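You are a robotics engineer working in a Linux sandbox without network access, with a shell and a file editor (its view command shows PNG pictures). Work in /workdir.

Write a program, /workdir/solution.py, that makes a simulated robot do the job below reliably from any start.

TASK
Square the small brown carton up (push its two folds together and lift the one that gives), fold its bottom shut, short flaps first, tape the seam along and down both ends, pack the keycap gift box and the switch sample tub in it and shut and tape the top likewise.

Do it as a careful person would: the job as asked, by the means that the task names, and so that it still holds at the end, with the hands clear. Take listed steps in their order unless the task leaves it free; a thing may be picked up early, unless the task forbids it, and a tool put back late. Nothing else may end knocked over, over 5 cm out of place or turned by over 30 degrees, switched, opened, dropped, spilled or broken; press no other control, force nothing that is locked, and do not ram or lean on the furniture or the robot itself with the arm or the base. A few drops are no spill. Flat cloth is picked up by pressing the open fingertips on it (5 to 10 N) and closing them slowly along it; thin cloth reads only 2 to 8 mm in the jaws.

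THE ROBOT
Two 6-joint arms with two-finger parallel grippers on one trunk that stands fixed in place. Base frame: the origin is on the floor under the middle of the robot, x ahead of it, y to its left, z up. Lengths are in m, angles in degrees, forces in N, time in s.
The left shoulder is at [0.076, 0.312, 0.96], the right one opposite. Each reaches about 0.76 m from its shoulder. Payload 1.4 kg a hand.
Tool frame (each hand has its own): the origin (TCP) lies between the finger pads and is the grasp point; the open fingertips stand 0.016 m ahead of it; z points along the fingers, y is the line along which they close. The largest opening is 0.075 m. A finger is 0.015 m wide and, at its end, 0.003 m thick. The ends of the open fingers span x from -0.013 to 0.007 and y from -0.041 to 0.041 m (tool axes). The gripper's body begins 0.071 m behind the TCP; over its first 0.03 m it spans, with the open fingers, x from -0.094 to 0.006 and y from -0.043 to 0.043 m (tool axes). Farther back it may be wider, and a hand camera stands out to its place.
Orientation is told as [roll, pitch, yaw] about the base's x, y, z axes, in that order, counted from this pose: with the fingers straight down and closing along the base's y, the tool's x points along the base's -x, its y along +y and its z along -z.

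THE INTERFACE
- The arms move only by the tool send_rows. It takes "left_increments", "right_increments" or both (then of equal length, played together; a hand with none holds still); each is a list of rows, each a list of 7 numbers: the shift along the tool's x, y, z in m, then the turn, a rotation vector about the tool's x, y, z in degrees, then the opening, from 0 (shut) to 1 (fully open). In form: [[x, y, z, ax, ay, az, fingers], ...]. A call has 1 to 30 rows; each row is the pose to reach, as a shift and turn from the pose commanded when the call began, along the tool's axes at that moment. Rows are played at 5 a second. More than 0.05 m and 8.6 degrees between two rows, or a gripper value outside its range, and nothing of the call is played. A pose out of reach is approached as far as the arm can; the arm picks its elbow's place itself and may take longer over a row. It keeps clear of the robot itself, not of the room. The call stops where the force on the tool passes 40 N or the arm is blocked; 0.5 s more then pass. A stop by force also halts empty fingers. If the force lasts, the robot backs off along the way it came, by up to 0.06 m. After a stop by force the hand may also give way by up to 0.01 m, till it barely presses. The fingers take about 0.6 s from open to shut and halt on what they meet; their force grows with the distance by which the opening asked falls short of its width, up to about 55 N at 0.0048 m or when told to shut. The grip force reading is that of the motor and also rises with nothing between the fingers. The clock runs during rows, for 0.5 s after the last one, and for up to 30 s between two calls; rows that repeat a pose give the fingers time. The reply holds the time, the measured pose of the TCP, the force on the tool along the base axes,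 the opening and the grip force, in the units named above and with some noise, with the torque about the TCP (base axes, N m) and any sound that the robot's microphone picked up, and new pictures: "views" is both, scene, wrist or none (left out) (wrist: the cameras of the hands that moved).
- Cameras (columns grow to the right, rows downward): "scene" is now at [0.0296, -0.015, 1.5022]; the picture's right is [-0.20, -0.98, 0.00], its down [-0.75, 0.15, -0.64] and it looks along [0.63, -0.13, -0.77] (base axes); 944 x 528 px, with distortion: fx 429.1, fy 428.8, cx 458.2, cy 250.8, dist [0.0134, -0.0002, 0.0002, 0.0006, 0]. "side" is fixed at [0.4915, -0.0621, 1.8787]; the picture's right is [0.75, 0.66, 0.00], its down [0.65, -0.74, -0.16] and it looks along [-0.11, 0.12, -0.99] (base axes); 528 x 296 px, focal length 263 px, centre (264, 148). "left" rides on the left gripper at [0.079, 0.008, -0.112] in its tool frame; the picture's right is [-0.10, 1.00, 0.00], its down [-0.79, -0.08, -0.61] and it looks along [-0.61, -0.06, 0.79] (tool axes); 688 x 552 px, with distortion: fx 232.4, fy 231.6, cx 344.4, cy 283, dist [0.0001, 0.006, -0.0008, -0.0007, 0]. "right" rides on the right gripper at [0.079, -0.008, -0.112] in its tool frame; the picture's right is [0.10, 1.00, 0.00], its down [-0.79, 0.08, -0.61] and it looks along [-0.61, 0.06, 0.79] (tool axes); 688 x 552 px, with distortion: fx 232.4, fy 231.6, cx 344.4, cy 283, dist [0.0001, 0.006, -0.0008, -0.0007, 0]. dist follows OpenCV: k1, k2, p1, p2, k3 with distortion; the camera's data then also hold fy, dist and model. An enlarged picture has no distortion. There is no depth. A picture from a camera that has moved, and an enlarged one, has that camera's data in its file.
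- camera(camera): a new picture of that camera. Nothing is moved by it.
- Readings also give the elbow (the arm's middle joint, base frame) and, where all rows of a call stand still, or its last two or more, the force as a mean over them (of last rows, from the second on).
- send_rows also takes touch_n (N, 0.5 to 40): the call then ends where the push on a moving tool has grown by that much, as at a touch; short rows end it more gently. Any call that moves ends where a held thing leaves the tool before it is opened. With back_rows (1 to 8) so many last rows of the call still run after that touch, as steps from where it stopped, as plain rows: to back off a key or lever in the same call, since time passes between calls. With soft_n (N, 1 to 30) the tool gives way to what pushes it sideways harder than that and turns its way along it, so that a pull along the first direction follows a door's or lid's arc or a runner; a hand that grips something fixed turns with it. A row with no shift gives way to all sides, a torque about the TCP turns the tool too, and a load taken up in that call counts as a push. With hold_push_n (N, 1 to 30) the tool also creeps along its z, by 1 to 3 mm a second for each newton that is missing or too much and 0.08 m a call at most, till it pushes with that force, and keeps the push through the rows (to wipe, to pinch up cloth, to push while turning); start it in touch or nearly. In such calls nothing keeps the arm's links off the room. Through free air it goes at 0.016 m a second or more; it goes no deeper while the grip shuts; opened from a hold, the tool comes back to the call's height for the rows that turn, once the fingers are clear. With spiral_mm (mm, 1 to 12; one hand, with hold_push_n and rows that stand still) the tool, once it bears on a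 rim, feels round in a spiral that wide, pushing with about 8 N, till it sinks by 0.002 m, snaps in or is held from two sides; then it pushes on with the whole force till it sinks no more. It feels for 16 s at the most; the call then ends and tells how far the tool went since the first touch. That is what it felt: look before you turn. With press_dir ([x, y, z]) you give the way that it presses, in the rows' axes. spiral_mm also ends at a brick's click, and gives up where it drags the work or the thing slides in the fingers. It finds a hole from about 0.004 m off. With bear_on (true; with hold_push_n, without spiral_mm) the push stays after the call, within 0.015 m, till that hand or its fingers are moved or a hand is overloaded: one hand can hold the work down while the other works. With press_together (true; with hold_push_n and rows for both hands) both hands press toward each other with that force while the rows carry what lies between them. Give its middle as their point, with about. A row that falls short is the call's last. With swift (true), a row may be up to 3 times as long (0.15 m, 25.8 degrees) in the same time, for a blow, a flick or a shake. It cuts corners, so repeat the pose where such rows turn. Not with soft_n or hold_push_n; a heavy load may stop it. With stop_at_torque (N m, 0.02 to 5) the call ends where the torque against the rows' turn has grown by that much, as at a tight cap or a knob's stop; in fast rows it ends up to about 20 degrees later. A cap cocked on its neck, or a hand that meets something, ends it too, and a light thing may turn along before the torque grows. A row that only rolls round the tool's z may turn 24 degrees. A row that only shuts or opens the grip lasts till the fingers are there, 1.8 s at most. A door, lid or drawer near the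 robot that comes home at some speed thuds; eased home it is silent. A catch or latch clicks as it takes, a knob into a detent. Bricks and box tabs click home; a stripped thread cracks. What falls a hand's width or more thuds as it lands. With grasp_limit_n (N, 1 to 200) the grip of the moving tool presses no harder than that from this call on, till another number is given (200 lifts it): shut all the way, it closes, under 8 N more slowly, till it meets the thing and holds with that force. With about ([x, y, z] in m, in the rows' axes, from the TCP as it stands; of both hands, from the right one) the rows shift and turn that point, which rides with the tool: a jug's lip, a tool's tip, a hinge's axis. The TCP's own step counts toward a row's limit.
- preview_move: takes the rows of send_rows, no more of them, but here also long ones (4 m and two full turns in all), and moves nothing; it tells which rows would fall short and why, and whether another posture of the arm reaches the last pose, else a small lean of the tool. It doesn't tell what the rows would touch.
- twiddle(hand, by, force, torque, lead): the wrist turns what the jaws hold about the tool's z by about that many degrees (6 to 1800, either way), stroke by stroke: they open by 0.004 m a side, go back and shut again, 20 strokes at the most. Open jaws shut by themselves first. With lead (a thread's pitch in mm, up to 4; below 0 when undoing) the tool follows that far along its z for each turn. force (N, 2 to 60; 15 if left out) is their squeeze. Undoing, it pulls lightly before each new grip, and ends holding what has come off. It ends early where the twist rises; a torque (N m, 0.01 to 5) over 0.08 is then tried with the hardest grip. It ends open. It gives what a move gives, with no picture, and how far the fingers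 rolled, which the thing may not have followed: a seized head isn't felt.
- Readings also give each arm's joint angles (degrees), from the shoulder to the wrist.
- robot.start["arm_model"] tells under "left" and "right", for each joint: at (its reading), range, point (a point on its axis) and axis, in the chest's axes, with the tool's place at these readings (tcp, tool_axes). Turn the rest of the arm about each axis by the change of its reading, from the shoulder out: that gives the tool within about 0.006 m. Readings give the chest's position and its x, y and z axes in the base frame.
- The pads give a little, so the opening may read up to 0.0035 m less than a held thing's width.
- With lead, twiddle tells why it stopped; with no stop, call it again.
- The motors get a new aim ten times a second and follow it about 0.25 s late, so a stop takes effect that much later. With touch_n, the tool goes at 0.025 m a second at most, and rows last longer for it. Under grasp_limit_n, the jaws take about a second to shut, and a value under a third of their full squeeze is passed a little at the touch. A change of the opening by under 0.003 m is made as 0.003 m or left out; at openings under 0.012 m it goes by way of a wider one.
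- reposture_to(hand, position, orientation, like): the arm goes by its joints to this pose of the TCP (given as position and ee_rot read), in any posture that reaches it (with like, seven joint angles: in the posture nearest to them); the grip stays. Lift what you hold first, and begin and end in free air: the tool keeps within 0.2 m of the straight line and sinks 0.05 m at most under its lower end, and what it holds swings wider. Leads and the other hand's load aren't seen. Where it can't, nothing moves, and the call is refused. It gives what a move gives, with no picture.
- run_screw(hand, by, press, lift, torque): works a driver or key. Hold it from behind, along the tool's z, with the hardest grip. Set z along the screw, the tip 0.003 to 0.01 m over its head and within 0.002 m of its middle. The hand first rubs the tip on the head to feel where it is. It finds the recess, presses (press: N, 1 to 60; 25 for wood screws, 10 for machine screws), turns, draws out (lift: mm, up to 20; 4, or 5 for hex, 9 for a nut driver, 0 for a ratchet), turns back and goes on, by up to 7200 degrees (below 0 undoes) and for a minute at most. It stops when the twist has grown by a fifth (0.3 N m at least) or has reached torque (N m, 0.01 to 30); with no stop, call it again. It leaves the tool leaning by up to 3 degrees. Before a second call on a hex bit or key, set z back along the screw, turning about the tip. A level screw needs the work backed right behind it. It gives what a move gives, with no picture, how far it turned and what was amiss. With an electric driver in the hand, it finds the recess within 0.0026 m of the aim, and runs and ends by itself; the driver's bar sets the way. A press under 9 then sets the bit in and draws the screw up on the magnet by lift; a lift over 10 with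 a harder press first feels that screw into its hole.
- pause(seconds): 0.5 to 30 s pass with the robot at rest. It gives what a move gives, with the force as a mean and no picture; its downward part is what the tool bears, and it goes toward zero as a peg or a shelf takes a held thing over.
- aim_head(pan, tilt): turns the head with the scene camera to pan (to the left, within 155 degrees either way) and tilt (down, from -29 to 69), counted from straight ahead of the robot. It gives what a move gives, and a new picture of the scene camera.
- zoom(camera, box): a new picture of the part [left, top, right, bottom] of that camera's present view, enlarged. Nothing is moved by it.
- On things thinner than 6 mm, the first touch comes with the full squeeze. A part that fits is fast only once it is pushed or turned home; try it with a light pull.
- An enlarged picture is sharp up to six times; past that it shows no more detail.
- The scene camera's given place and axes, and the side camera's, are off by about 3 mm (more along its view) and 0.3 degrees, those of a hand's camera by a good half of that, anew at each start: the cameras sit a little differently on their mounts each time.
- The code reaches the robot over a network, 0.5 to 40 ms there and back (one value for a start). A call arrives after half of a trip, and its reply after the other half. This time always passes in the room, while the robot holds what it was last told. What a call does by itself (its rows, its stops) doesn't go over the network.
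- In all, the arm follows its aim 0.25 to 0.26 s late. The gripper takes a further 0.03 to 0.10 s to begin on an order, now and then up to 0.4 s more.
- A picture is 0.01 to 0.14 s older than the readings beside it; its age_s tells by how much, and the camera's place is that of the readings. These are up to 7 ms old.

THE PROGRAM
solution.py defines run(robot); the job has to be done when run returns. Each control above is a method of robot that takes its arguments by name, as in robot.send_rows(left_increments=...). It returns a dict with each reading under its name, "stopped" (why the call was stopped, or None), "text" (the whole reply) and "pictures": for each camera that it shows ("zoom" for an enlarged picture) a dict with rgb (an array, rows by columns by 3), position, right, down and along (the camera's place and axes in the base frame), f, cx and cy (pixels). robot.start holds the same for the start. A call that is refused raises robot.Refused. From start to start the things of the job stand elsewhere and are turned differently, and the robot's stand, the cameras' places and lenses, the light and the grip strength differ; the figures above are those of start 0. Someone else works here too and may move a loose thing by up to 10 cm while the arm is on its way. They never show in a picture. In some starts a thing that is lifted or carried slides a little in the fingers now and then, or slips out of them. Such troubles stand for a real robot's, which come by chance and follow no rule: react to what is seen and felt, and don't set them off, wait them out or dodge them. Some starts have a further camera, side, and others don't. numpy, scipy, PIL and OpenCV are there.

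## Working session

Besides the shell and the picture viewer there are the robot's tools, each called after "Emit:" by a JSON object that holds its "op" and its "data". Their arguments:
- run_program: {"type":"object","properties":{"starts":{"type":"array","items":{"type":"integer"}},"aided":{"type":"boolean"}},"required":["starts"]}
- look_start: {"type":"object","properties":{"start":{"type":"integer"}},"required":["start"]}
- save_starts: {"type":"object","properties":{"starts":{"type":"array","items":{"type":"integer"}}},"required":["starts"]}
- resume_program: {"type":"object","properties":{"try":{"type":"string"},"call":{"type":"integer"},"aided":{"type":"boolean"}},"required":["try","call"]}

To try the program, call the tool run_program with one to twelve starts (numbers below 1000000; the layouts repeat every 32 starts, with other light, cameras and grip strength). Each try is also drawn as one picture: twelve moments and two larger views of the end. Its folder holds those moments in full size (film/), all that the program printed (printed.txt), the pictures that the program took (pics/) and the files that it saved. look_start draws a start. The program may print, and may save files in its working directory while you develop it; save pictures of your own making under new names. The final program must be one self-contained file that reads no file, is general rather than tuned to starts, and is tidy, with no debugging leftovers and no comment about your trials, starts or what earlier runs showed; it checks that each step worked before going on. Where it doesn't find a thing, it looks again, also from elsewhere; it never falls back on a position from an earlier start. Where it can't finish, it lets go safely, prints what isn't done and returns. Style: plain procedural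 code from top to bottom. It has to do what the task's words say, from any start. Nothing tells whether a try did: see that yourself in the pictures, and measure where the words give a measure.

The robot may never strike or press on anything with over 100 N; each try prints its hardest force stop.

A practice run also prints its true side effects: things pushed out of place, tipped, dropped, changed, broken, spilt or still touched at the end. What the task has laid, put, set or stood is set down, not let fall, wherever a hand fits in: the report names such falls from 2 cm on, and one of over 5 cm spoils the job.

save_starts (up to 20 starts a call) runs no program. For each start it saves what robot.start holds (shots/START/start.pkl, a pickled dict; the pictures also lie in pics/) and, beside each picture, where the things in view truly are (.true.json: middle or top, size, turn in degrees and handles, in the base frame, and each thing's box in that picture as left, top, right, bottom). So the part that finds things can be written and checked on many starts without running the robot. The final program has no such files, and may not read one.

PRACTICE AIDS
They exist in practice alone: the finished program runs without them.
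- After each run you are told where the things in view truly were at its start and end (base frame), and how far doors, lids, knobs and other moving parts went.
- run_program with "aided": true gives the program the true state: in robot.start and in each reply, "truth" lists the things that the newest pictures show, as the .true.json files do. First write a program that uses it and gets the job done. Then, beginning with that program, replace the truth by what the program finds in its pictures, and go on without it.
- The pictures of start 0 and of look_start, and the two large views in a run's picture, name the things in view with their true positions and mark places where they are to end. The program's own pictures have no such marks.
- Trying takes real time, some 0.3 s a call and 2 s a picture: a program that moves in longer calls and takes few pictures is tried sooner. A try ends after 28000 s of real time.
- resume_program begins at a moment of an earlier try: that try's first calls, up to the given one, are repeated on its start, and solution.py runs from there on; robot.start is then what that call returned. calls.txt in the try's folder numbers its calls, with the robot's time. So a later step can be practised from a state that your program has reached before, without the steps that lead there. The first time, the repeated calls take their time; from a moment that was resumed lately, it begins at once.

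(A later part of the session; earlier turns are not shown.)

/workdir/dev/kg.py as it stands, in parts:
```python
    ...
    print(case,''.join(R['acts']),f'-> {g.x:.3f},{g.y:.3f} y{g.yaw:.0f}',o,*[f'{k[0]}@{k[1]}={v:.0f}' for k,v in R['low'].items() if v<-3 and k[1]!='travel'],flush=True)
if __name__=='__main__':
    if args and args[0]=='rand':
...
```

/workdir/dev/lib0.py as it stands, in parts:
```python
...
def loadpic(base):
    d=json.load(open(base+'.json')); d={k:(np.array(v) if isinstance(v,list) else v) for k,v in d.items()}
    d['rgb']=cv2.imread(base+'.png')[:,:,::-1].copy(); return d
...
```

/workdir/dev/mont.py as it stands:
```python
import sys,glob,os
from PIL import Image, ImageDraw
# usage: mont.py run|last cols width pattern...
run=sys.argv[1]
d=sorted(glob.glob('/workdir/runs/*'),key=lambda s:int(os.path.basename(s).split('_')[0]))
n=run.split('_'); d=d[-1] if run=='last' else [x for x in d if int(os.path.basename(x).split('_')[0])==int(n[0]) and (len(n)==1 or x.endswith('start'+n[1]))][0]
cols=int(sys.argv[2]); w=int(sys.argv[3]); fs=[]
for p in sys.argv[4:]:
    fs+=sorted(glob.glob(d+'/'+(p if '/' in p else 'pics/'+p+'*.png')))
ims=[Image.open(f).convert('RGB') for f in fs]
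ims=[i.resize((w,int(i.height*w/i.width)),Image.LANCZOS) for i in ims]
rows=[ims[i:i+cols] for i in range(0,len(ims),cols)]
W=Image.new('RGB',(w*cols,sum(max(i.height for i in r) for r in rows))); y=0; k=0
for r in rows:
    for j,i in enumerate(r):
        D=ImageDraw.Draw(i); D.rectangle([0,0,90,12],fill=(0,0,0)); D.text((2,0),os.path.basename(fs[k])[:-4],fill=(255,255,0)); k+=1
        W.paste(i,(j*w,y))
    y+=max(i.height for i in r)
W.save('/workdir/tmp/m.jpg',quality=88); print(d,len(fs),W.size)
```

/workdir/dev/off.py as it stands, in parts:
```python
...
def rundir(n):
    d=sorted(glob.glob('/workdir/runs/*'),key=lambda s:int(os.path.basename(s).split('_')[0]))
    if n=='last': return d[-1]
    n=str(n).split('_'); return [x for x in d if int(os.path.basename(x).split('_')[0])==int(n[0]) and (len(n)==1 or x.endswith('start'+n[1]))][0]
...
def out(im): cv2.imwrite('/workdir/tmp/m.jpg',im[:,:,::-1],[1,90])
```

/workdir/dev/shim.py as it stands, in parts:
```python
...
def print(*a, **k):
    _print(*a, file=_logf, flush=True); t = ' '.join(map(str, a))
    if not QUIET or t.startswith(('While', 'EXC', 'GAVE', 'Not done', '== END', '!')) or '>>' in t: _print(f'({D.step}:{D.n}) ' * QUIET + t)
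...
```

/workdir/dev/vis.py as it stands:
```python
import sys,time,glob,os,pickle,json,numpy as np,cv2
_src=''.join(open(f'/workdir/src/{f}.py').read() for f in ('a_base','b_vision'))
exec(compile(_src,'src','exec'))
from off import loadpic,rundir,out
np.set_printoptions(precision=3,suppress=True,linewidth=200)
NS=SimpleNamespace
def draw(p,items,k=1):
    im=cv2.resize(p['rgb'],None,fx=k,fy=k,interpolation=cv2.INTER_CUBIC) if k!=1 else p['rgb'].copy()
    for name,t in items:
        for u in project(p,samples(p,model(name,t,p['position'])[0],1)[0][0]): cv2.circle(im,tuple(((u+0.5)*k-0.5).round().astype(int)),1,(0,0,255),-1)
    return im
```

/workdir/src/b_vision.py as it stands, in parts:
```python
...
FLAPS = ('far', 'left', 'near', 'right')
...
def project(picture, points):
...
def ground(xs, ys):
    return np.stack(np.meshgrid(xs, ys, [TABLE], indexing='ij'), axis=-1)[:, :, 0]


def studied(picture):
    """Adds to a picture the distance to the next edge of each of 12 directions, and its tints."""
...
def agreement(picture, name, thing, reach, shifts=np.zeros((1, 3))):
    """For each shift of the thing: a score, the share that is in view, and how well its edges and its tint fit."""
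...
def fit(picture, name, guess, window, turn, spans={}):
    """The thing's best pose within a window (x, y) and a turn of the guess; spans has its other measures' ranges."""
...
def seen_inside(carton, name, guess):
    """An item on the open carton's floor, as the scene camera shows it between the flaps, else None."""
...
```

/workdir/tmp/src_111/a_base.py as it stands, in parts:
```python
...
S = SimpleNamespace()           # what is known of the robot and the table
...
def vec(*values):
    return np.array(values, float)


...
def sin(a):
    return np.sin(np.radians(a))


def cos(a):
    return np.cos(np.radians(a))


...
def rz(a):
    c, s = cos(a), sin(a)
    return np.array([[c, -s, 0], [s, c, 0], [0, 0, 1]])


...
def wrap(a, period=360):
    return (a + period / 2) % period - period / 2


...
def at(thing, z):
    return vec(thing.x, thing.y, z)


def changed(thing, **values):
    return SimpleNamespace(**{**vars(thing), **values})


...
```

```bash
cd /workdir/dev; cat > f143.py <<'E'
from vis import *
S.edge=0.38
def pic(run,n):
    p=loadpic(f'{rundir(run)}/pics/{n}_zoom'); p['shown']=np.pad(np.ones(np.array(p['rgb'].shape[:2])-6,np.uint8),3); return p
if __name__=='__main__':
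  ims=[]
  for n in (470,484,498,511):
    p=studied(pic('113_143',n))
    g=NS(x=0.467,y=0.02,yaw=20,lying=False,sealed=True,shear=90,far=0,near=0,left=92,right=92)
    t=fit(p,'carton',g,(0.115,0.115),16,dict(left=(-20,110),right=(-20,110)))
    print(n,{k:round(float(v),3) for k,v in vars(t).items()})
    for key in ('left','right'):
        print(key,[(v,round(float(agreement(p,'carton',changed(t,**{key:v}),2)[0][0]-t.score))) for v in range(70,122,4)])
    im=draw(p,[('carton',t)],2); u=(project(p,at(t,0.82))*2).astype(int); ims.append(im[u[1]-230:u[1]+230,u[0]-260:u[0]+260])
  out(np.vstack([np.hstack(ims[:2]),np.hstack(ims[2:])]))
E
python3 f143.py; grep -n "def out" -A4 off.py
```

```text
470 {'x': 0.467, 'y': 0.03, 'yaw': 19.654, 'lying': 0.0, 'sealed': 1.0, 'shear': 90.0, 'far': 0.0, 'near': 0.0, 'left': 88.0, 'right': 80.0, 'score': 1429.779, 'in_view': 1.0, 'edges': 0.722, 'colour': 0.819}
left [(70, -119), (74, -95), (78, -58), (82, -41), (86, -32), (90, -12), (94, -36), (98, -67), (102, -105), (106, -120), (110, -113), (114, -109), (118, -111)]
right [(70, -106), (74, -67), (78, -13), (82, -25), (86, -24), (90, -41), (94, -56), (98, -68), (102, -78), (106, -83), (110, -91), (114, -82), (118, -79)]
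484 {'x': 0.467, 'y': 0.027, 'yaw': 19.459, 'lying': 0.0, 'sealed': 1.0, 'shear': 90.0, 'far': 0.0, 'near': 0.0, 'left': 95.712, 'right': 80.288, 'score': 1434.701, 'in_view': 1.0, 'edges': 0.72, 'colour': 0.816}
left [(70, -95), (74, -74), (78, -62), (82, -60), (86, -50), (90, -22), (94, -3), (98, -34), (102, -67), (106, -89), (110, -102), (114, -114), (118, -113)]
right [(70, -93), (74, -48), (78, -7), (82, -13), (86, -18), (90, -39), (94, -53), (98, -55), (102, -67), (106, -70), (110, -79), (114, -82), (118, -73)]
498 {'x': 0.469, 'y': 0.024, 'yaw': 19.482, 'lying': 0.0, 'sealed': 1.0, 'shear': 90.0, 'far': 0.0, 'near': 0.0, 'left': 95.423, 'right': 80.0, 'score': 1449.298, 'in_view': 1.0, 'edges': 0.727, 'colour': 0.814}
left [(70, -49), (74, -54), (78, -40), (82, -35), (86, -41), (90, -31), (94, -9), (98, -30), (102, -66), (106, -96), (110, -107), (114, -106), (118, -112)]
right [(70, -102), (74, -62), (78, -18), (82, -20), (86, -27), (90, -30), (94, -53), (98, -77), (102, -71), (106, -76), (110, -80), (114, -72), (118, -78)]
511 {'x': 0.471, 'y': 0.02, 'yaw': 20.202, 'lying': 0.0, 'sealed': 1.0, 'shear': 90.0, 'far': 0.0, 'near': 0.0, 'left': 96.577, 'right': 80.865, 'score': 1400.483, 'in_view': 1.0, 'edges': 0.705, 'colour': 0.812}
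left [(70, -37), (74, -52), (78, -39), (82, -50), (86, -65), (90, -34), (94, -11), (98, -9), (102, -43), (106, -99), (110, -118), (114, -126), (118, -120)]
right [(70, -130), (74, -92), (78, -45), (82, -8), (86, -35), (90, -41), (94, -61), (98, -75), (102, -79), (106, -83), (110, -87), (114, -92), (118, -83)]
22:def out(im): cv2.imwrite('/workdir/tmp/m.jpg',im[:,:,::-1],[1,90])
```

View /workdir/tmp/m.jpg

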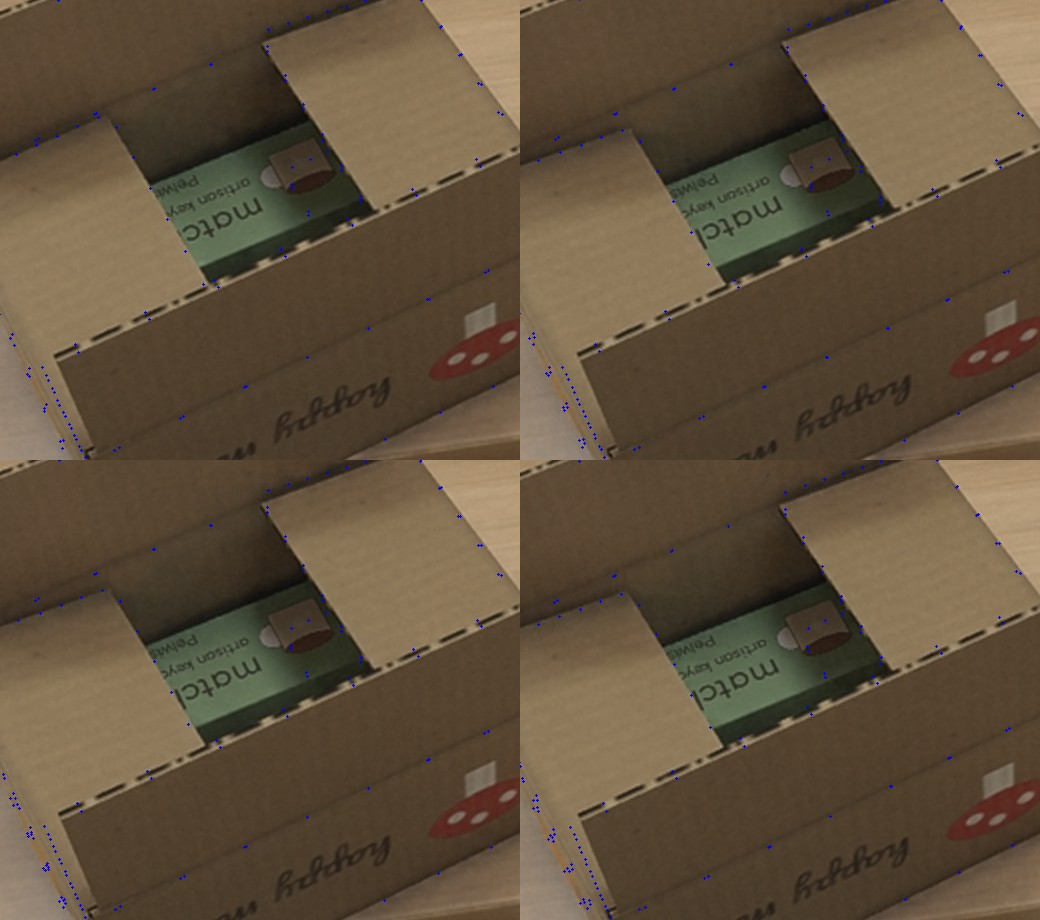

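```bash
cd /workdir/dev; grep -n "^SIZE\|^TABLE\|^HALF\|FLAP =" ../src/a_base.py; sed -n 1,60p ../src/c_steps.py | grep -n "def work_place" -A14; grep -n "def work_place" -A14 ../src/*.py; grep -n "def pack" -B25 -A60 ../src/d_tape.py
```

```text
17:TABLE = 0.74                    # height of the table top
21:HALF_LENGTH, HALF_WIDTH, HEIGHT, FLAP, BOARD = 0.1118, 0.0768, 0.101, 0.075, 0.0035
22:SIZE = {'gift box': (0.11, 0.052, 0.036), 'tub': (0.053, 0.053, 0.042), 'gun': (0.307, 0.125, 0.058)}
32:def work_place():
33-    """Where the carton stands while its short flaps are folded and while it is packed."""
34-    far = np.interp(S.edge, [0.28, 0.38], [0, 1])
35-    return dict(x=np.clip(0.41, S.edge + 0.08, S.edge + 0.175), y=-0.02 + 0.05 * far, yaw=10 + 10 * far)
36-
37-
38-def taping_place():
39-    """The seam runs aslant there, so that the tape gun passes between the leaflet stands, the robot and the left arm."""
40-    far = np.interp(S.edge, [0.235, 0.335], [0, 1])
41-    return dict(x=np.clip(0.44, S.edge + 0.095, S.edge + 0.178), y=-0.16 + 0.05 * far, yaw=38 + 14 * far)
42-
43-
44-def clearance(hand, pose, but=()):
45-    arm = balls(hand, pose, laden=False)
46-    return min(gap_to_block(arm, *block) for block in blocks(but))
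../src/c_steps.py:32:def work_place():
../src/c_steps.py-33-    """Where the carton stands while its short flaps are folded and while it is packed."""
../src/c_steps.py-34-    far = np.interp(S.edge, [0.28, 0.38], [0, 1])
../src/c_steps.py-35-    return dict(x=np.clip(0.41, S.edge + 0.08, S.edge + 0.175), y=-0.02 + 0.05 * far, yaw=10 + 10 * far)
../src/c_steps.py-36-
../src/c_steps.py-37-
../src/c_steps.py-38-def taping_place():
../src/c_steps.py-39-    """The seam runs aslant there, so that the tape gun passes between the leaflet stands, the robot and the left arm."""
../src/c_steps.py-40-    far = np.interp(S.edge, [0.235, 0.335], [0, 1])
../src/c_steps.py-41-    return dict(x=np.clip(0.44, S.edge + 0.095, S.edge + 0.178), y=-0.16 + 0.05 * far, yaw=38 + 14 * far)
../src/c_steps.py-42-
../src/c_steps.py-43-
../src/c_steps.py-44-def clearance(hand, pose, but=()):
../src/c_steps.py-45-    arm = balls(hand, pose, laden=False)
../src/c_steps.py-46-    return min(gap_to_block(arm, *block) for block in blocks(but))
340-
341-# ---------------------------------------------------------------- packing
342-
343-def open_carton():
344-    return find('carton', **dict.fromkeys(FLAPS, (-20, 20)))
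345-
346-
347-def way_inside(carton, name, spot, lean, dodge=0):
348-    """Poses that take an item down to a spot of the carton's floor; the hand leans to pass between the flaps, and dodges what is inside."""
349-    place = at(carton, TABLE + 2 * BOARD + SIZE[name][2] - 0.012 + 0.026 * abs(sin(lean))) + rz(carton.yaw) @ spot
350-
351-    def plan(turn):
352-        R = turn_by(-lean * heading(carton.yaw + 90)) @ rpy(0, 0, carton.yaw + turn)
353-        points = {back: place - back * R[:, 2] + dodge * (back < 0.04) * heading(carton.yaw) for back in (0.19, 0.12, 0.05, 0.03, 0.01, 0)}
354-        return [(p, leaned('left', p + 0.016 * R[:, 2], R, 10 + 40 * back), 0) for back, p in points.items()]
355-
356-    return max(plan(90), plan(-90), key=lambda poses: margin('left', *poses))
357-
358-
359-def leave_inside(way):
360-    release('left', 0.82)
361-    move({'left': [shifted(pose, opening=0.82) for pose in way[-3::-1]]}, step=0.015)
362-    stand_by('left')
363-
364-
365:def pack(name, spot, lean, dodge=0):
366-    drag_to(work_place())
367-    carton = open_carton()
368-    upright = (0, -4, 4), (0,) if name == 'tub' else (0, -4, 4)
369-    if best_grip(name, find(name), *upright)[0] < -50:
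370-        set_aside(name)
371-    pick_up(name, *upright)
372-    way = way_inside(carton, name, spot, lean, dodge)
373-    travel('left', way[0], but=[name])
374-    check_unmoved('carton')
375-    move({'left': way[1:-1]}, step=0.012)
376-    move({'left': way[-1:]}, step=0.004)
377-    check(holds('left'), f'the {name} has slipped out')
378-    check(tool('left')[0][2] < way[-1][0][2] + 0.01, f'the {name} does not go down')
379-    del S.things[name]
380-    leave_inside(way)
381-
382-
383:def pack_gift_box():
384-    """The gift box has to lie midway between the end walls, or a short flap can't swing past it."""
385-    spot = vec(0.035, 0.001, 0)
386-    if 'gift box' in S.things:
387-        pack('gift box', spot, 12)
388-    for shifts in range(3):
389-        carton = open_carton()
390-        x, y, _ = at(carton, 0) + rz(carton.yaw) @ spot
391-        box = seen_inside(carton, 'gift box', SimpleNamespace(x=x, y=y, yaw=carton.yaw + 90))
392-        check(box or S.tries > 1, 'the gift box is not to be seen in the carton')
393-        short, miss, _ = vec(x - box.x, y - box.y, 0) @ rz(carton.yaw) if box else 0 * UP
394-        if short < 0.005 and abs(miss) < 0.0035 + 0.001 * shifts or shifts + S.tries > 2:
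395-            return
396-        way = [shifted(pose, opening=0.9) for pose in way_inside(carton, 'gift box', spot + vec(min(0.003, 0.001 - short), 0, 0), 12)]
397-        travel('left', way[0])
398-        move({'left': way[1:-3]}, step=0.015)
399-        move({'left': way[-3:]}, step=0.006, touch_n=20)
400-        shut_on('left', 'the gift box', 10, 0.045, 0.06)
401-        way = way_inside(carton, 'gift box', spot + vec(0.002, np.clip(miss, -0.012, 0.012), 0), 12)
402-        move({'left': [shifted(way[-1], 0.004 * UP), way[-1]]}, step=0.003)
403-        leave_inside(way)
404-
405-
406:def pack_tub():
407-    if 'tub' in S.things:
408-        pack('tub', vec(-0.028 - 0.003 * S.tries, 0, 0), -3, -0.006)
```

View /workdir/runs/113_start143/film/10_881s.png

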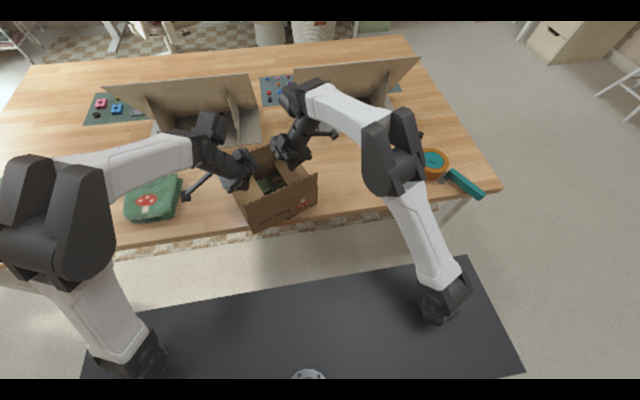

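```bash
cd /workdir/dev; sed -n 355,404p ../runs/113_start143/calls.txt | tr '\n' ';'; echo; ls ../runs/113_start143/pics | grep png | tail -42 | tr '\n' ' '; python3 mont.py 113_143 3 420 41*_zoom 42*_zoom 43*_zoom 44*_zoom 451_zoom
```

```text
355 722.8 s camera;356 726.5 s send_rows;357 728.8 s send_rows;358 730.1 s send_rows;359 733.9 s send_rows;360 733.9 s zoom;361 738.5 s send_rows;362 739.6 s send_rows;363 740.5 s send_rows;364 743.9 s send_rows;365 747.4 s send_rows;366 747.4 s zoom;367 749.0 s zoom;368 753.0 s send_rows;369 755.5 s send_rows;370 758.1 s send_rows;371 759.4 s send_rows;372 760.9 s send_rows;373 761.9 s send_rows;374 765.4 s send_rows;375 769.0 s send_rows;376 769.0 s zoom;377 770.3 s zoom;378 770.7 s zoom;379 775.0 s send_rows;380 775.0 s zoom;381 777.2 s send_rows;382 781.0 s send_rows;383 782.7 s send_rows;384 783.8 s send_rows;385 785.2 s send_rows;386 788.3 s send_rows;387 788.3 s zoom;388 789.8 s zoom;389 791.5 s zoom;390 795.0 s send_rows;391 795.0 s camera;392 796.0 s send_rows;393 796.0 s camera;394 799.2 s send_rows;395 802.0 s send_rows;396 803.3 s send_rows;397 810.2 s send_rows;398 810.2 s zoom;399 814.9 s send_rows;400 816.0 s send_rows;401 816.9 s send_rows;402 820.6 s send_rows;403 823.9 s send_rows;404 823.9 s zoom;
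357_zoom.png 368_zoom.png 369_zoom.png 370_zoom.png 371_zoom.png 372_zoom.png 373_zoom.png 375_zoom.png 394_zoom.png 395_zoom.png 396_zoom.png 398_left.png 400_left.png 405_zoom.png 411_zoom.png 412_zoom.png 422_zoom.png 423_zoom.png 424_zoom.png 426_zoom.png 433_zoom.png 434_zoom.png 435_zoom.png 438_left.png 440_left.png 445_zoom.png 451_zoom.png 452_zoom.png 455_zoom.png 470_zoom.png 472_zoom.png 473_zoom.png 476_zoom.png 484_zoom.png 486_zoom.png 487_zoom.png 490_zoom.png 498_zoom.png 500_zoom.png 501_zoom.png 504_zoom.png 511_zoom.png /workdir/runs/113_start143 11 (1260, 928)
```

View /workdir/tmp/m.jpg

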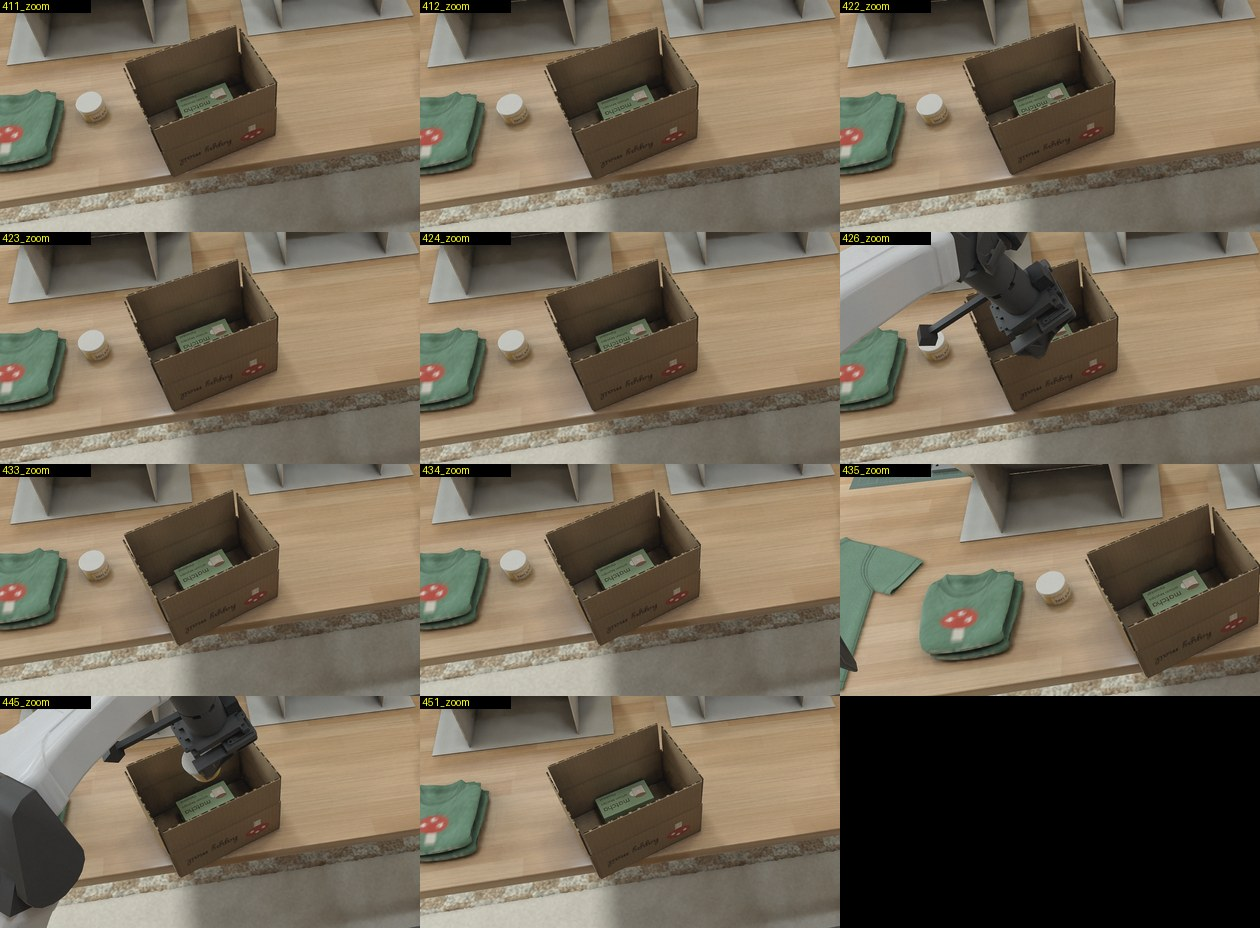

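```bash
cd /workdir/dev; cat > f143b.py <<'E'
from f143 import *
import vis
def box_in(run,n,edge):
    S.edge=edge; vis.S.edge=edge
    raw=pic(run,n); p=studied(raw)
    far=np.interp(edge,[0.28,0.38],[0,1])
    g=NS(x=np.clip(0.41,edge+.08,edge+.175),y=-0.02+.05*far,yaw=10+10*far,lying=False,sealed=True,shear=90,far=0,near=0,left=0,right=0)
    c=fit(p,'carton',g,(0.115,0.115),16,dict.fromkeys(FLAPS,(-20,20)))
    vis.scene_picture=lambda *a: dict(raw,shown=raw['shown'].copy())
    x,y,_=at(c,0)+rz(c.yaw)@vec(0.035,0.001,0)
    b=seen_inside(c,'gift box',NS(x=x,y=y,yaw=c.yaw+90))
    if b is None: print(run,n,None); return
    d=vec(b.x-c.x,b.y-c.y,0)@rz(c.yaw)
    print(run,n,'carton',round(c.x,4),round(c.y,4),round(c.yaw,1),'box across %.4f along %.4f turn %.1f'%(d[0],d[1],wrap(b.yaw-c.yaw-90,180)),'edges %.2f view %.2f'%(b.edges,b.in_view))
if __name__=='__main__':
    for n in (411,412,422,423,424,433,434,451,452): box_in('113_143',n,0.38)
E
python3 f143b.py
cat > offs.py <<'E'
import numpy as np
T={142:((.419,-.157),(.453,-.128),-52,133),143:((.465,.019),(.51,.029),-70,107),144:((.422,-.151),(.456,-.125),-52,133),145:((.442,-.139),(.475,-.109),-45,138),146:((.446,-.132),(.479,-.102),-45,139),147:((.422,-.152),(.457,-.125),-52,131),148:((.447,-.109),(.475,-.075),-37,-33),149:((.443,-.113),(.472,-.08),-39,142),150:((.443,-.108),(.471,-.076),-38,144),151:((.44,-.133),(.471,-.103),-44,137),152:((.486,-.109),(.512,-.074),-38,144),153:((.418,-.154),(.452,-.128),-51,-49)}
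for k,(c,b,t,bt) in T.items():
    y=np.radians(t+90); d=np.subtract(b,c); print(k,'across %.4f along %.4f turn %d'%(d@[np.cos(y),np.sin(y)],d@[-np.sin(y),np.cos(y)],(bt-t+90)%180-90))
E
python3 offs.py
```

```text
113_143 411 carton 0.4901 0.0276 15.2 box across 0.0380 along -0.0064 turn -0.0 edges 0.94 view 0.38
113_143 412 carton 0.49 0.027 15.5 box across 0.0386 along -0.0070 turn -0.4 edges 0.93 view 0.38
113_143 422 carton 0.5008 0.0311 14.8 box across 0.0358 along -0.0018 turn 1.2 edges 0.94 view 0.36
113_143 423 carton 0.5008 0.0308 15.2 box across 0.0365 along -0.0022 turn 0.4 edges 0.95 view 0.37
113_143 424 carton 0.5011 0.0308 14.9 box across 0.0358 along -0.0020 turn 0.4 edges 0.97 view 0.36
113_143 433 carton 0.472 0.0292 19.8 box across 0.0364 along -0.0007 turn 0.8 edges 0.92 view 0.42
113_143 434 carton 0.4719 0.0292 20.0 box across 0.0369 along -0.0017 turn 0.4 edges 0.93 view 0.43
113_143 451 carton 0.4674 0.027 18.6 box across 0.0460 along 0.0001 turn -0.8 edges 0.94 view 0.70
113_143 452 carton 0.4685 0.0258 18.8 box across 0.0452 along 0.0012 turn -0.8 edges 0.94 view 0.70
142 across 0.0446 along 0.0019 turn 5
143 across 0.0457 along -0.0060 turn -3
144 across 0.0428 along -0.0004 turn 5
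145 across 0.0445 along -0.0021 turn 3
146 across 0.0445 along -0.0021 turn 4
147 across 0.0442 along -0.0003 turn 3
148 across 0.0440 along -0.0019 turn 4
149 across 0.0439 along -0.0018 turn 1
150 across 0.0425 along -0.0024 turn 2
151 across 0.0431 along -0.0015 turn 1
152 across 0.0436 along 0.0011 turn 2
153 across 0.0428 along -0.0012 turn 2
```

```bash
cd /workdir/dev; cat > f143c.py <<'E'
from f143 import *
ims=[]
for n in (434,452,455,470,484,498,511):
    raw=pic('113_143',n); p=studied(raw); a=0 if n<460 else 90
    g=NS(x=0.467,y=0.02,yaw=20,lying=False,sealed=True,shear=90,far=0,near=0,left=a,right=a)
    c=fit(p,'carton',g,(0.05,0.05),8,dict(left=(-20,110),right=(-20,110)))
    xs,ys=np.arange(0.08,-0.02,-0.0004),np.arange(0.12,-0.12,-0.0004)
    P=at(c,0.7835)+(ground(xs,ys)*vec(1,1,0))@rz(c.yaw).T
    im=cv2.remap(raw['rgb'],np.float32(project(raw,P)),None,cv2.INTER_CUBIC); im=np.clip(im*1.6,0,255).astype(np.uint8)
    for y in (-0.055,0,0.055): u=int((0.12-y)/0.0004); im[:,u]=(255,0,0)
    cv2.putText(im,f'{n} L{c.left:.0f} R{c.right:.0f}',(5,20),0,0.7,(255,255,0),2); ims.append(im); print(n,round(c.x,4),round(c.y,4),round(c.yaw,1))
ims.append(0*ims[0]); out(np.vstack([np.hstack(ims[i:i+2]) for i in range(0,8,2)]))
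E
python3 f143c.py
```

```text
434 0.4717 0.03 20.0
452 0.4678 0.0274 19.2
455 0.467 0.0266 19.1
470 0.467 0.03 19.7
484 0.4666 0.0281 19.5
498 0.4689 0.0238 19.5
511 0.4708 0.02 20.3
```

View /workdir/tmp/m.jpg

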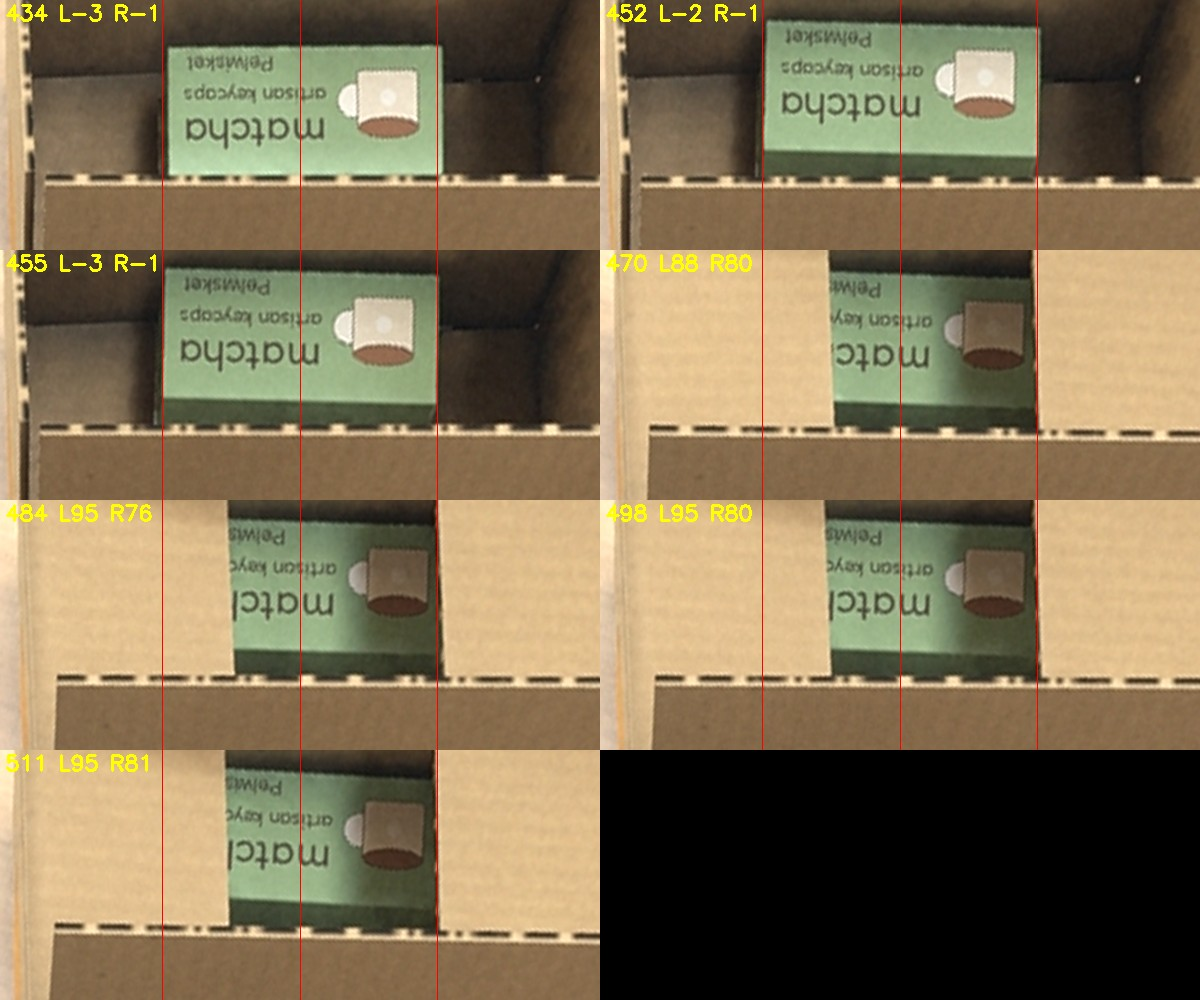

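```bash
cd /workdir/dev
cat b.py; cat xlog.py; ls *.py; python3 b.py QUIET=1 LAST=12
```

```text
"""b.py [final] [FIRST=..] [LAST=..] [TRIES=1] [from RUN CALL] [extra.py]  -> solution.py"""
import sys,glob,pickle,base64,os
def rundir(n):
    d=sorted(glob.glob('/workdir/runs/*')); n=str(n).split('_')
    return [x for x in d if int(os.path.basename(x).split('_')[0])==int(n[0]) and (len(n)==1 or x.endswith('start'+n[1]))][0]
def source(): return '\n\n'.join(open(f).read() for f in sorted(glob.glob('/workdir/src/*.py')))
if __name__=='__main__':
    a=sys.argv[1:]; s=source()
    if 'final' not in a:
        s+=open('/workdir/dev/shim.py').read()
        for i,x in enumerate(a):
            if '=' in x: s+=x+'\n'
            if x.endswith('.py'): s+=open('/workdir/dev/'+x).read()
            if x=='from':
                n=int(a[i+2]); s+=f"RESUME=({n},{base64.b64encode(pickle.load(open(rundir(a[i+1])+'/log.pkl','rb'))[1][n])!r})\n"
    compile(s,'solution.py','exec'); open('/workdir/solution.py','w').write(s)
_rs = roller_slip
def roller_slip():
    s = _rs(); print('! slip', (s * 1000).round(), (S.hub * 1000).round()); return s
_si = seen_inside
def seen_inside(c, n, g):
    t = _si(c, n, g); k = D.known; ci, b = k['small brown carton inside'], k[LONG[n]]
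    print('! inside', t and (1000 * rz(c.yaw).T @ (at(t, 0) - at(c, 0))).round(1)[:2], 'T', (rz(ci['yaw'] + 90).T @ (np.array(b['centre']) - np.array(ci['top'])) * 1000).round()[:2]); return t
b.py
boxs.py
cal.py
cal2.py
crack.py
crop.py
data.py
dry.py
dry1.py
e1.py
e10.py
e2.py
e3.py
e4.py
e5.py
e6.py
e7.py
e8.py
e9.py
e_.py
ed.py
endsm.py
endv.py
f143.py
f143b.py
f143c.py
fg.py
fore.py
gap.py
geo.py
heard.py
inc.py
jumps.py
kg.py
kin.py
kin2.py
lay.py
lay2.py
lg.py
lib0.py
longs.py
m1.py
mont.py
off.py
offs.py
refit.py
res.py
s1.py
s2.py
s3.py
shim.py
slips.py
st1.py
st2.py
st2old.py
st2x.py
st3.py
st4.py
st5.py
st6.py
su.py
t1.py
t2.py
t3.py
t4.py
t5.py
t6.py
t7.py
t9.py
t_.py
track.py
tubv.py
vis.py
x.py
x1.py
x2.py
x_.py
xdrop.py
xe1.py
xends.py
xflip.py
xg.py
xlog.py
xlook.py
xr.py
xs.py
xside.py
xt.py
xtub.py
xtub2.py
xtub3.py
```

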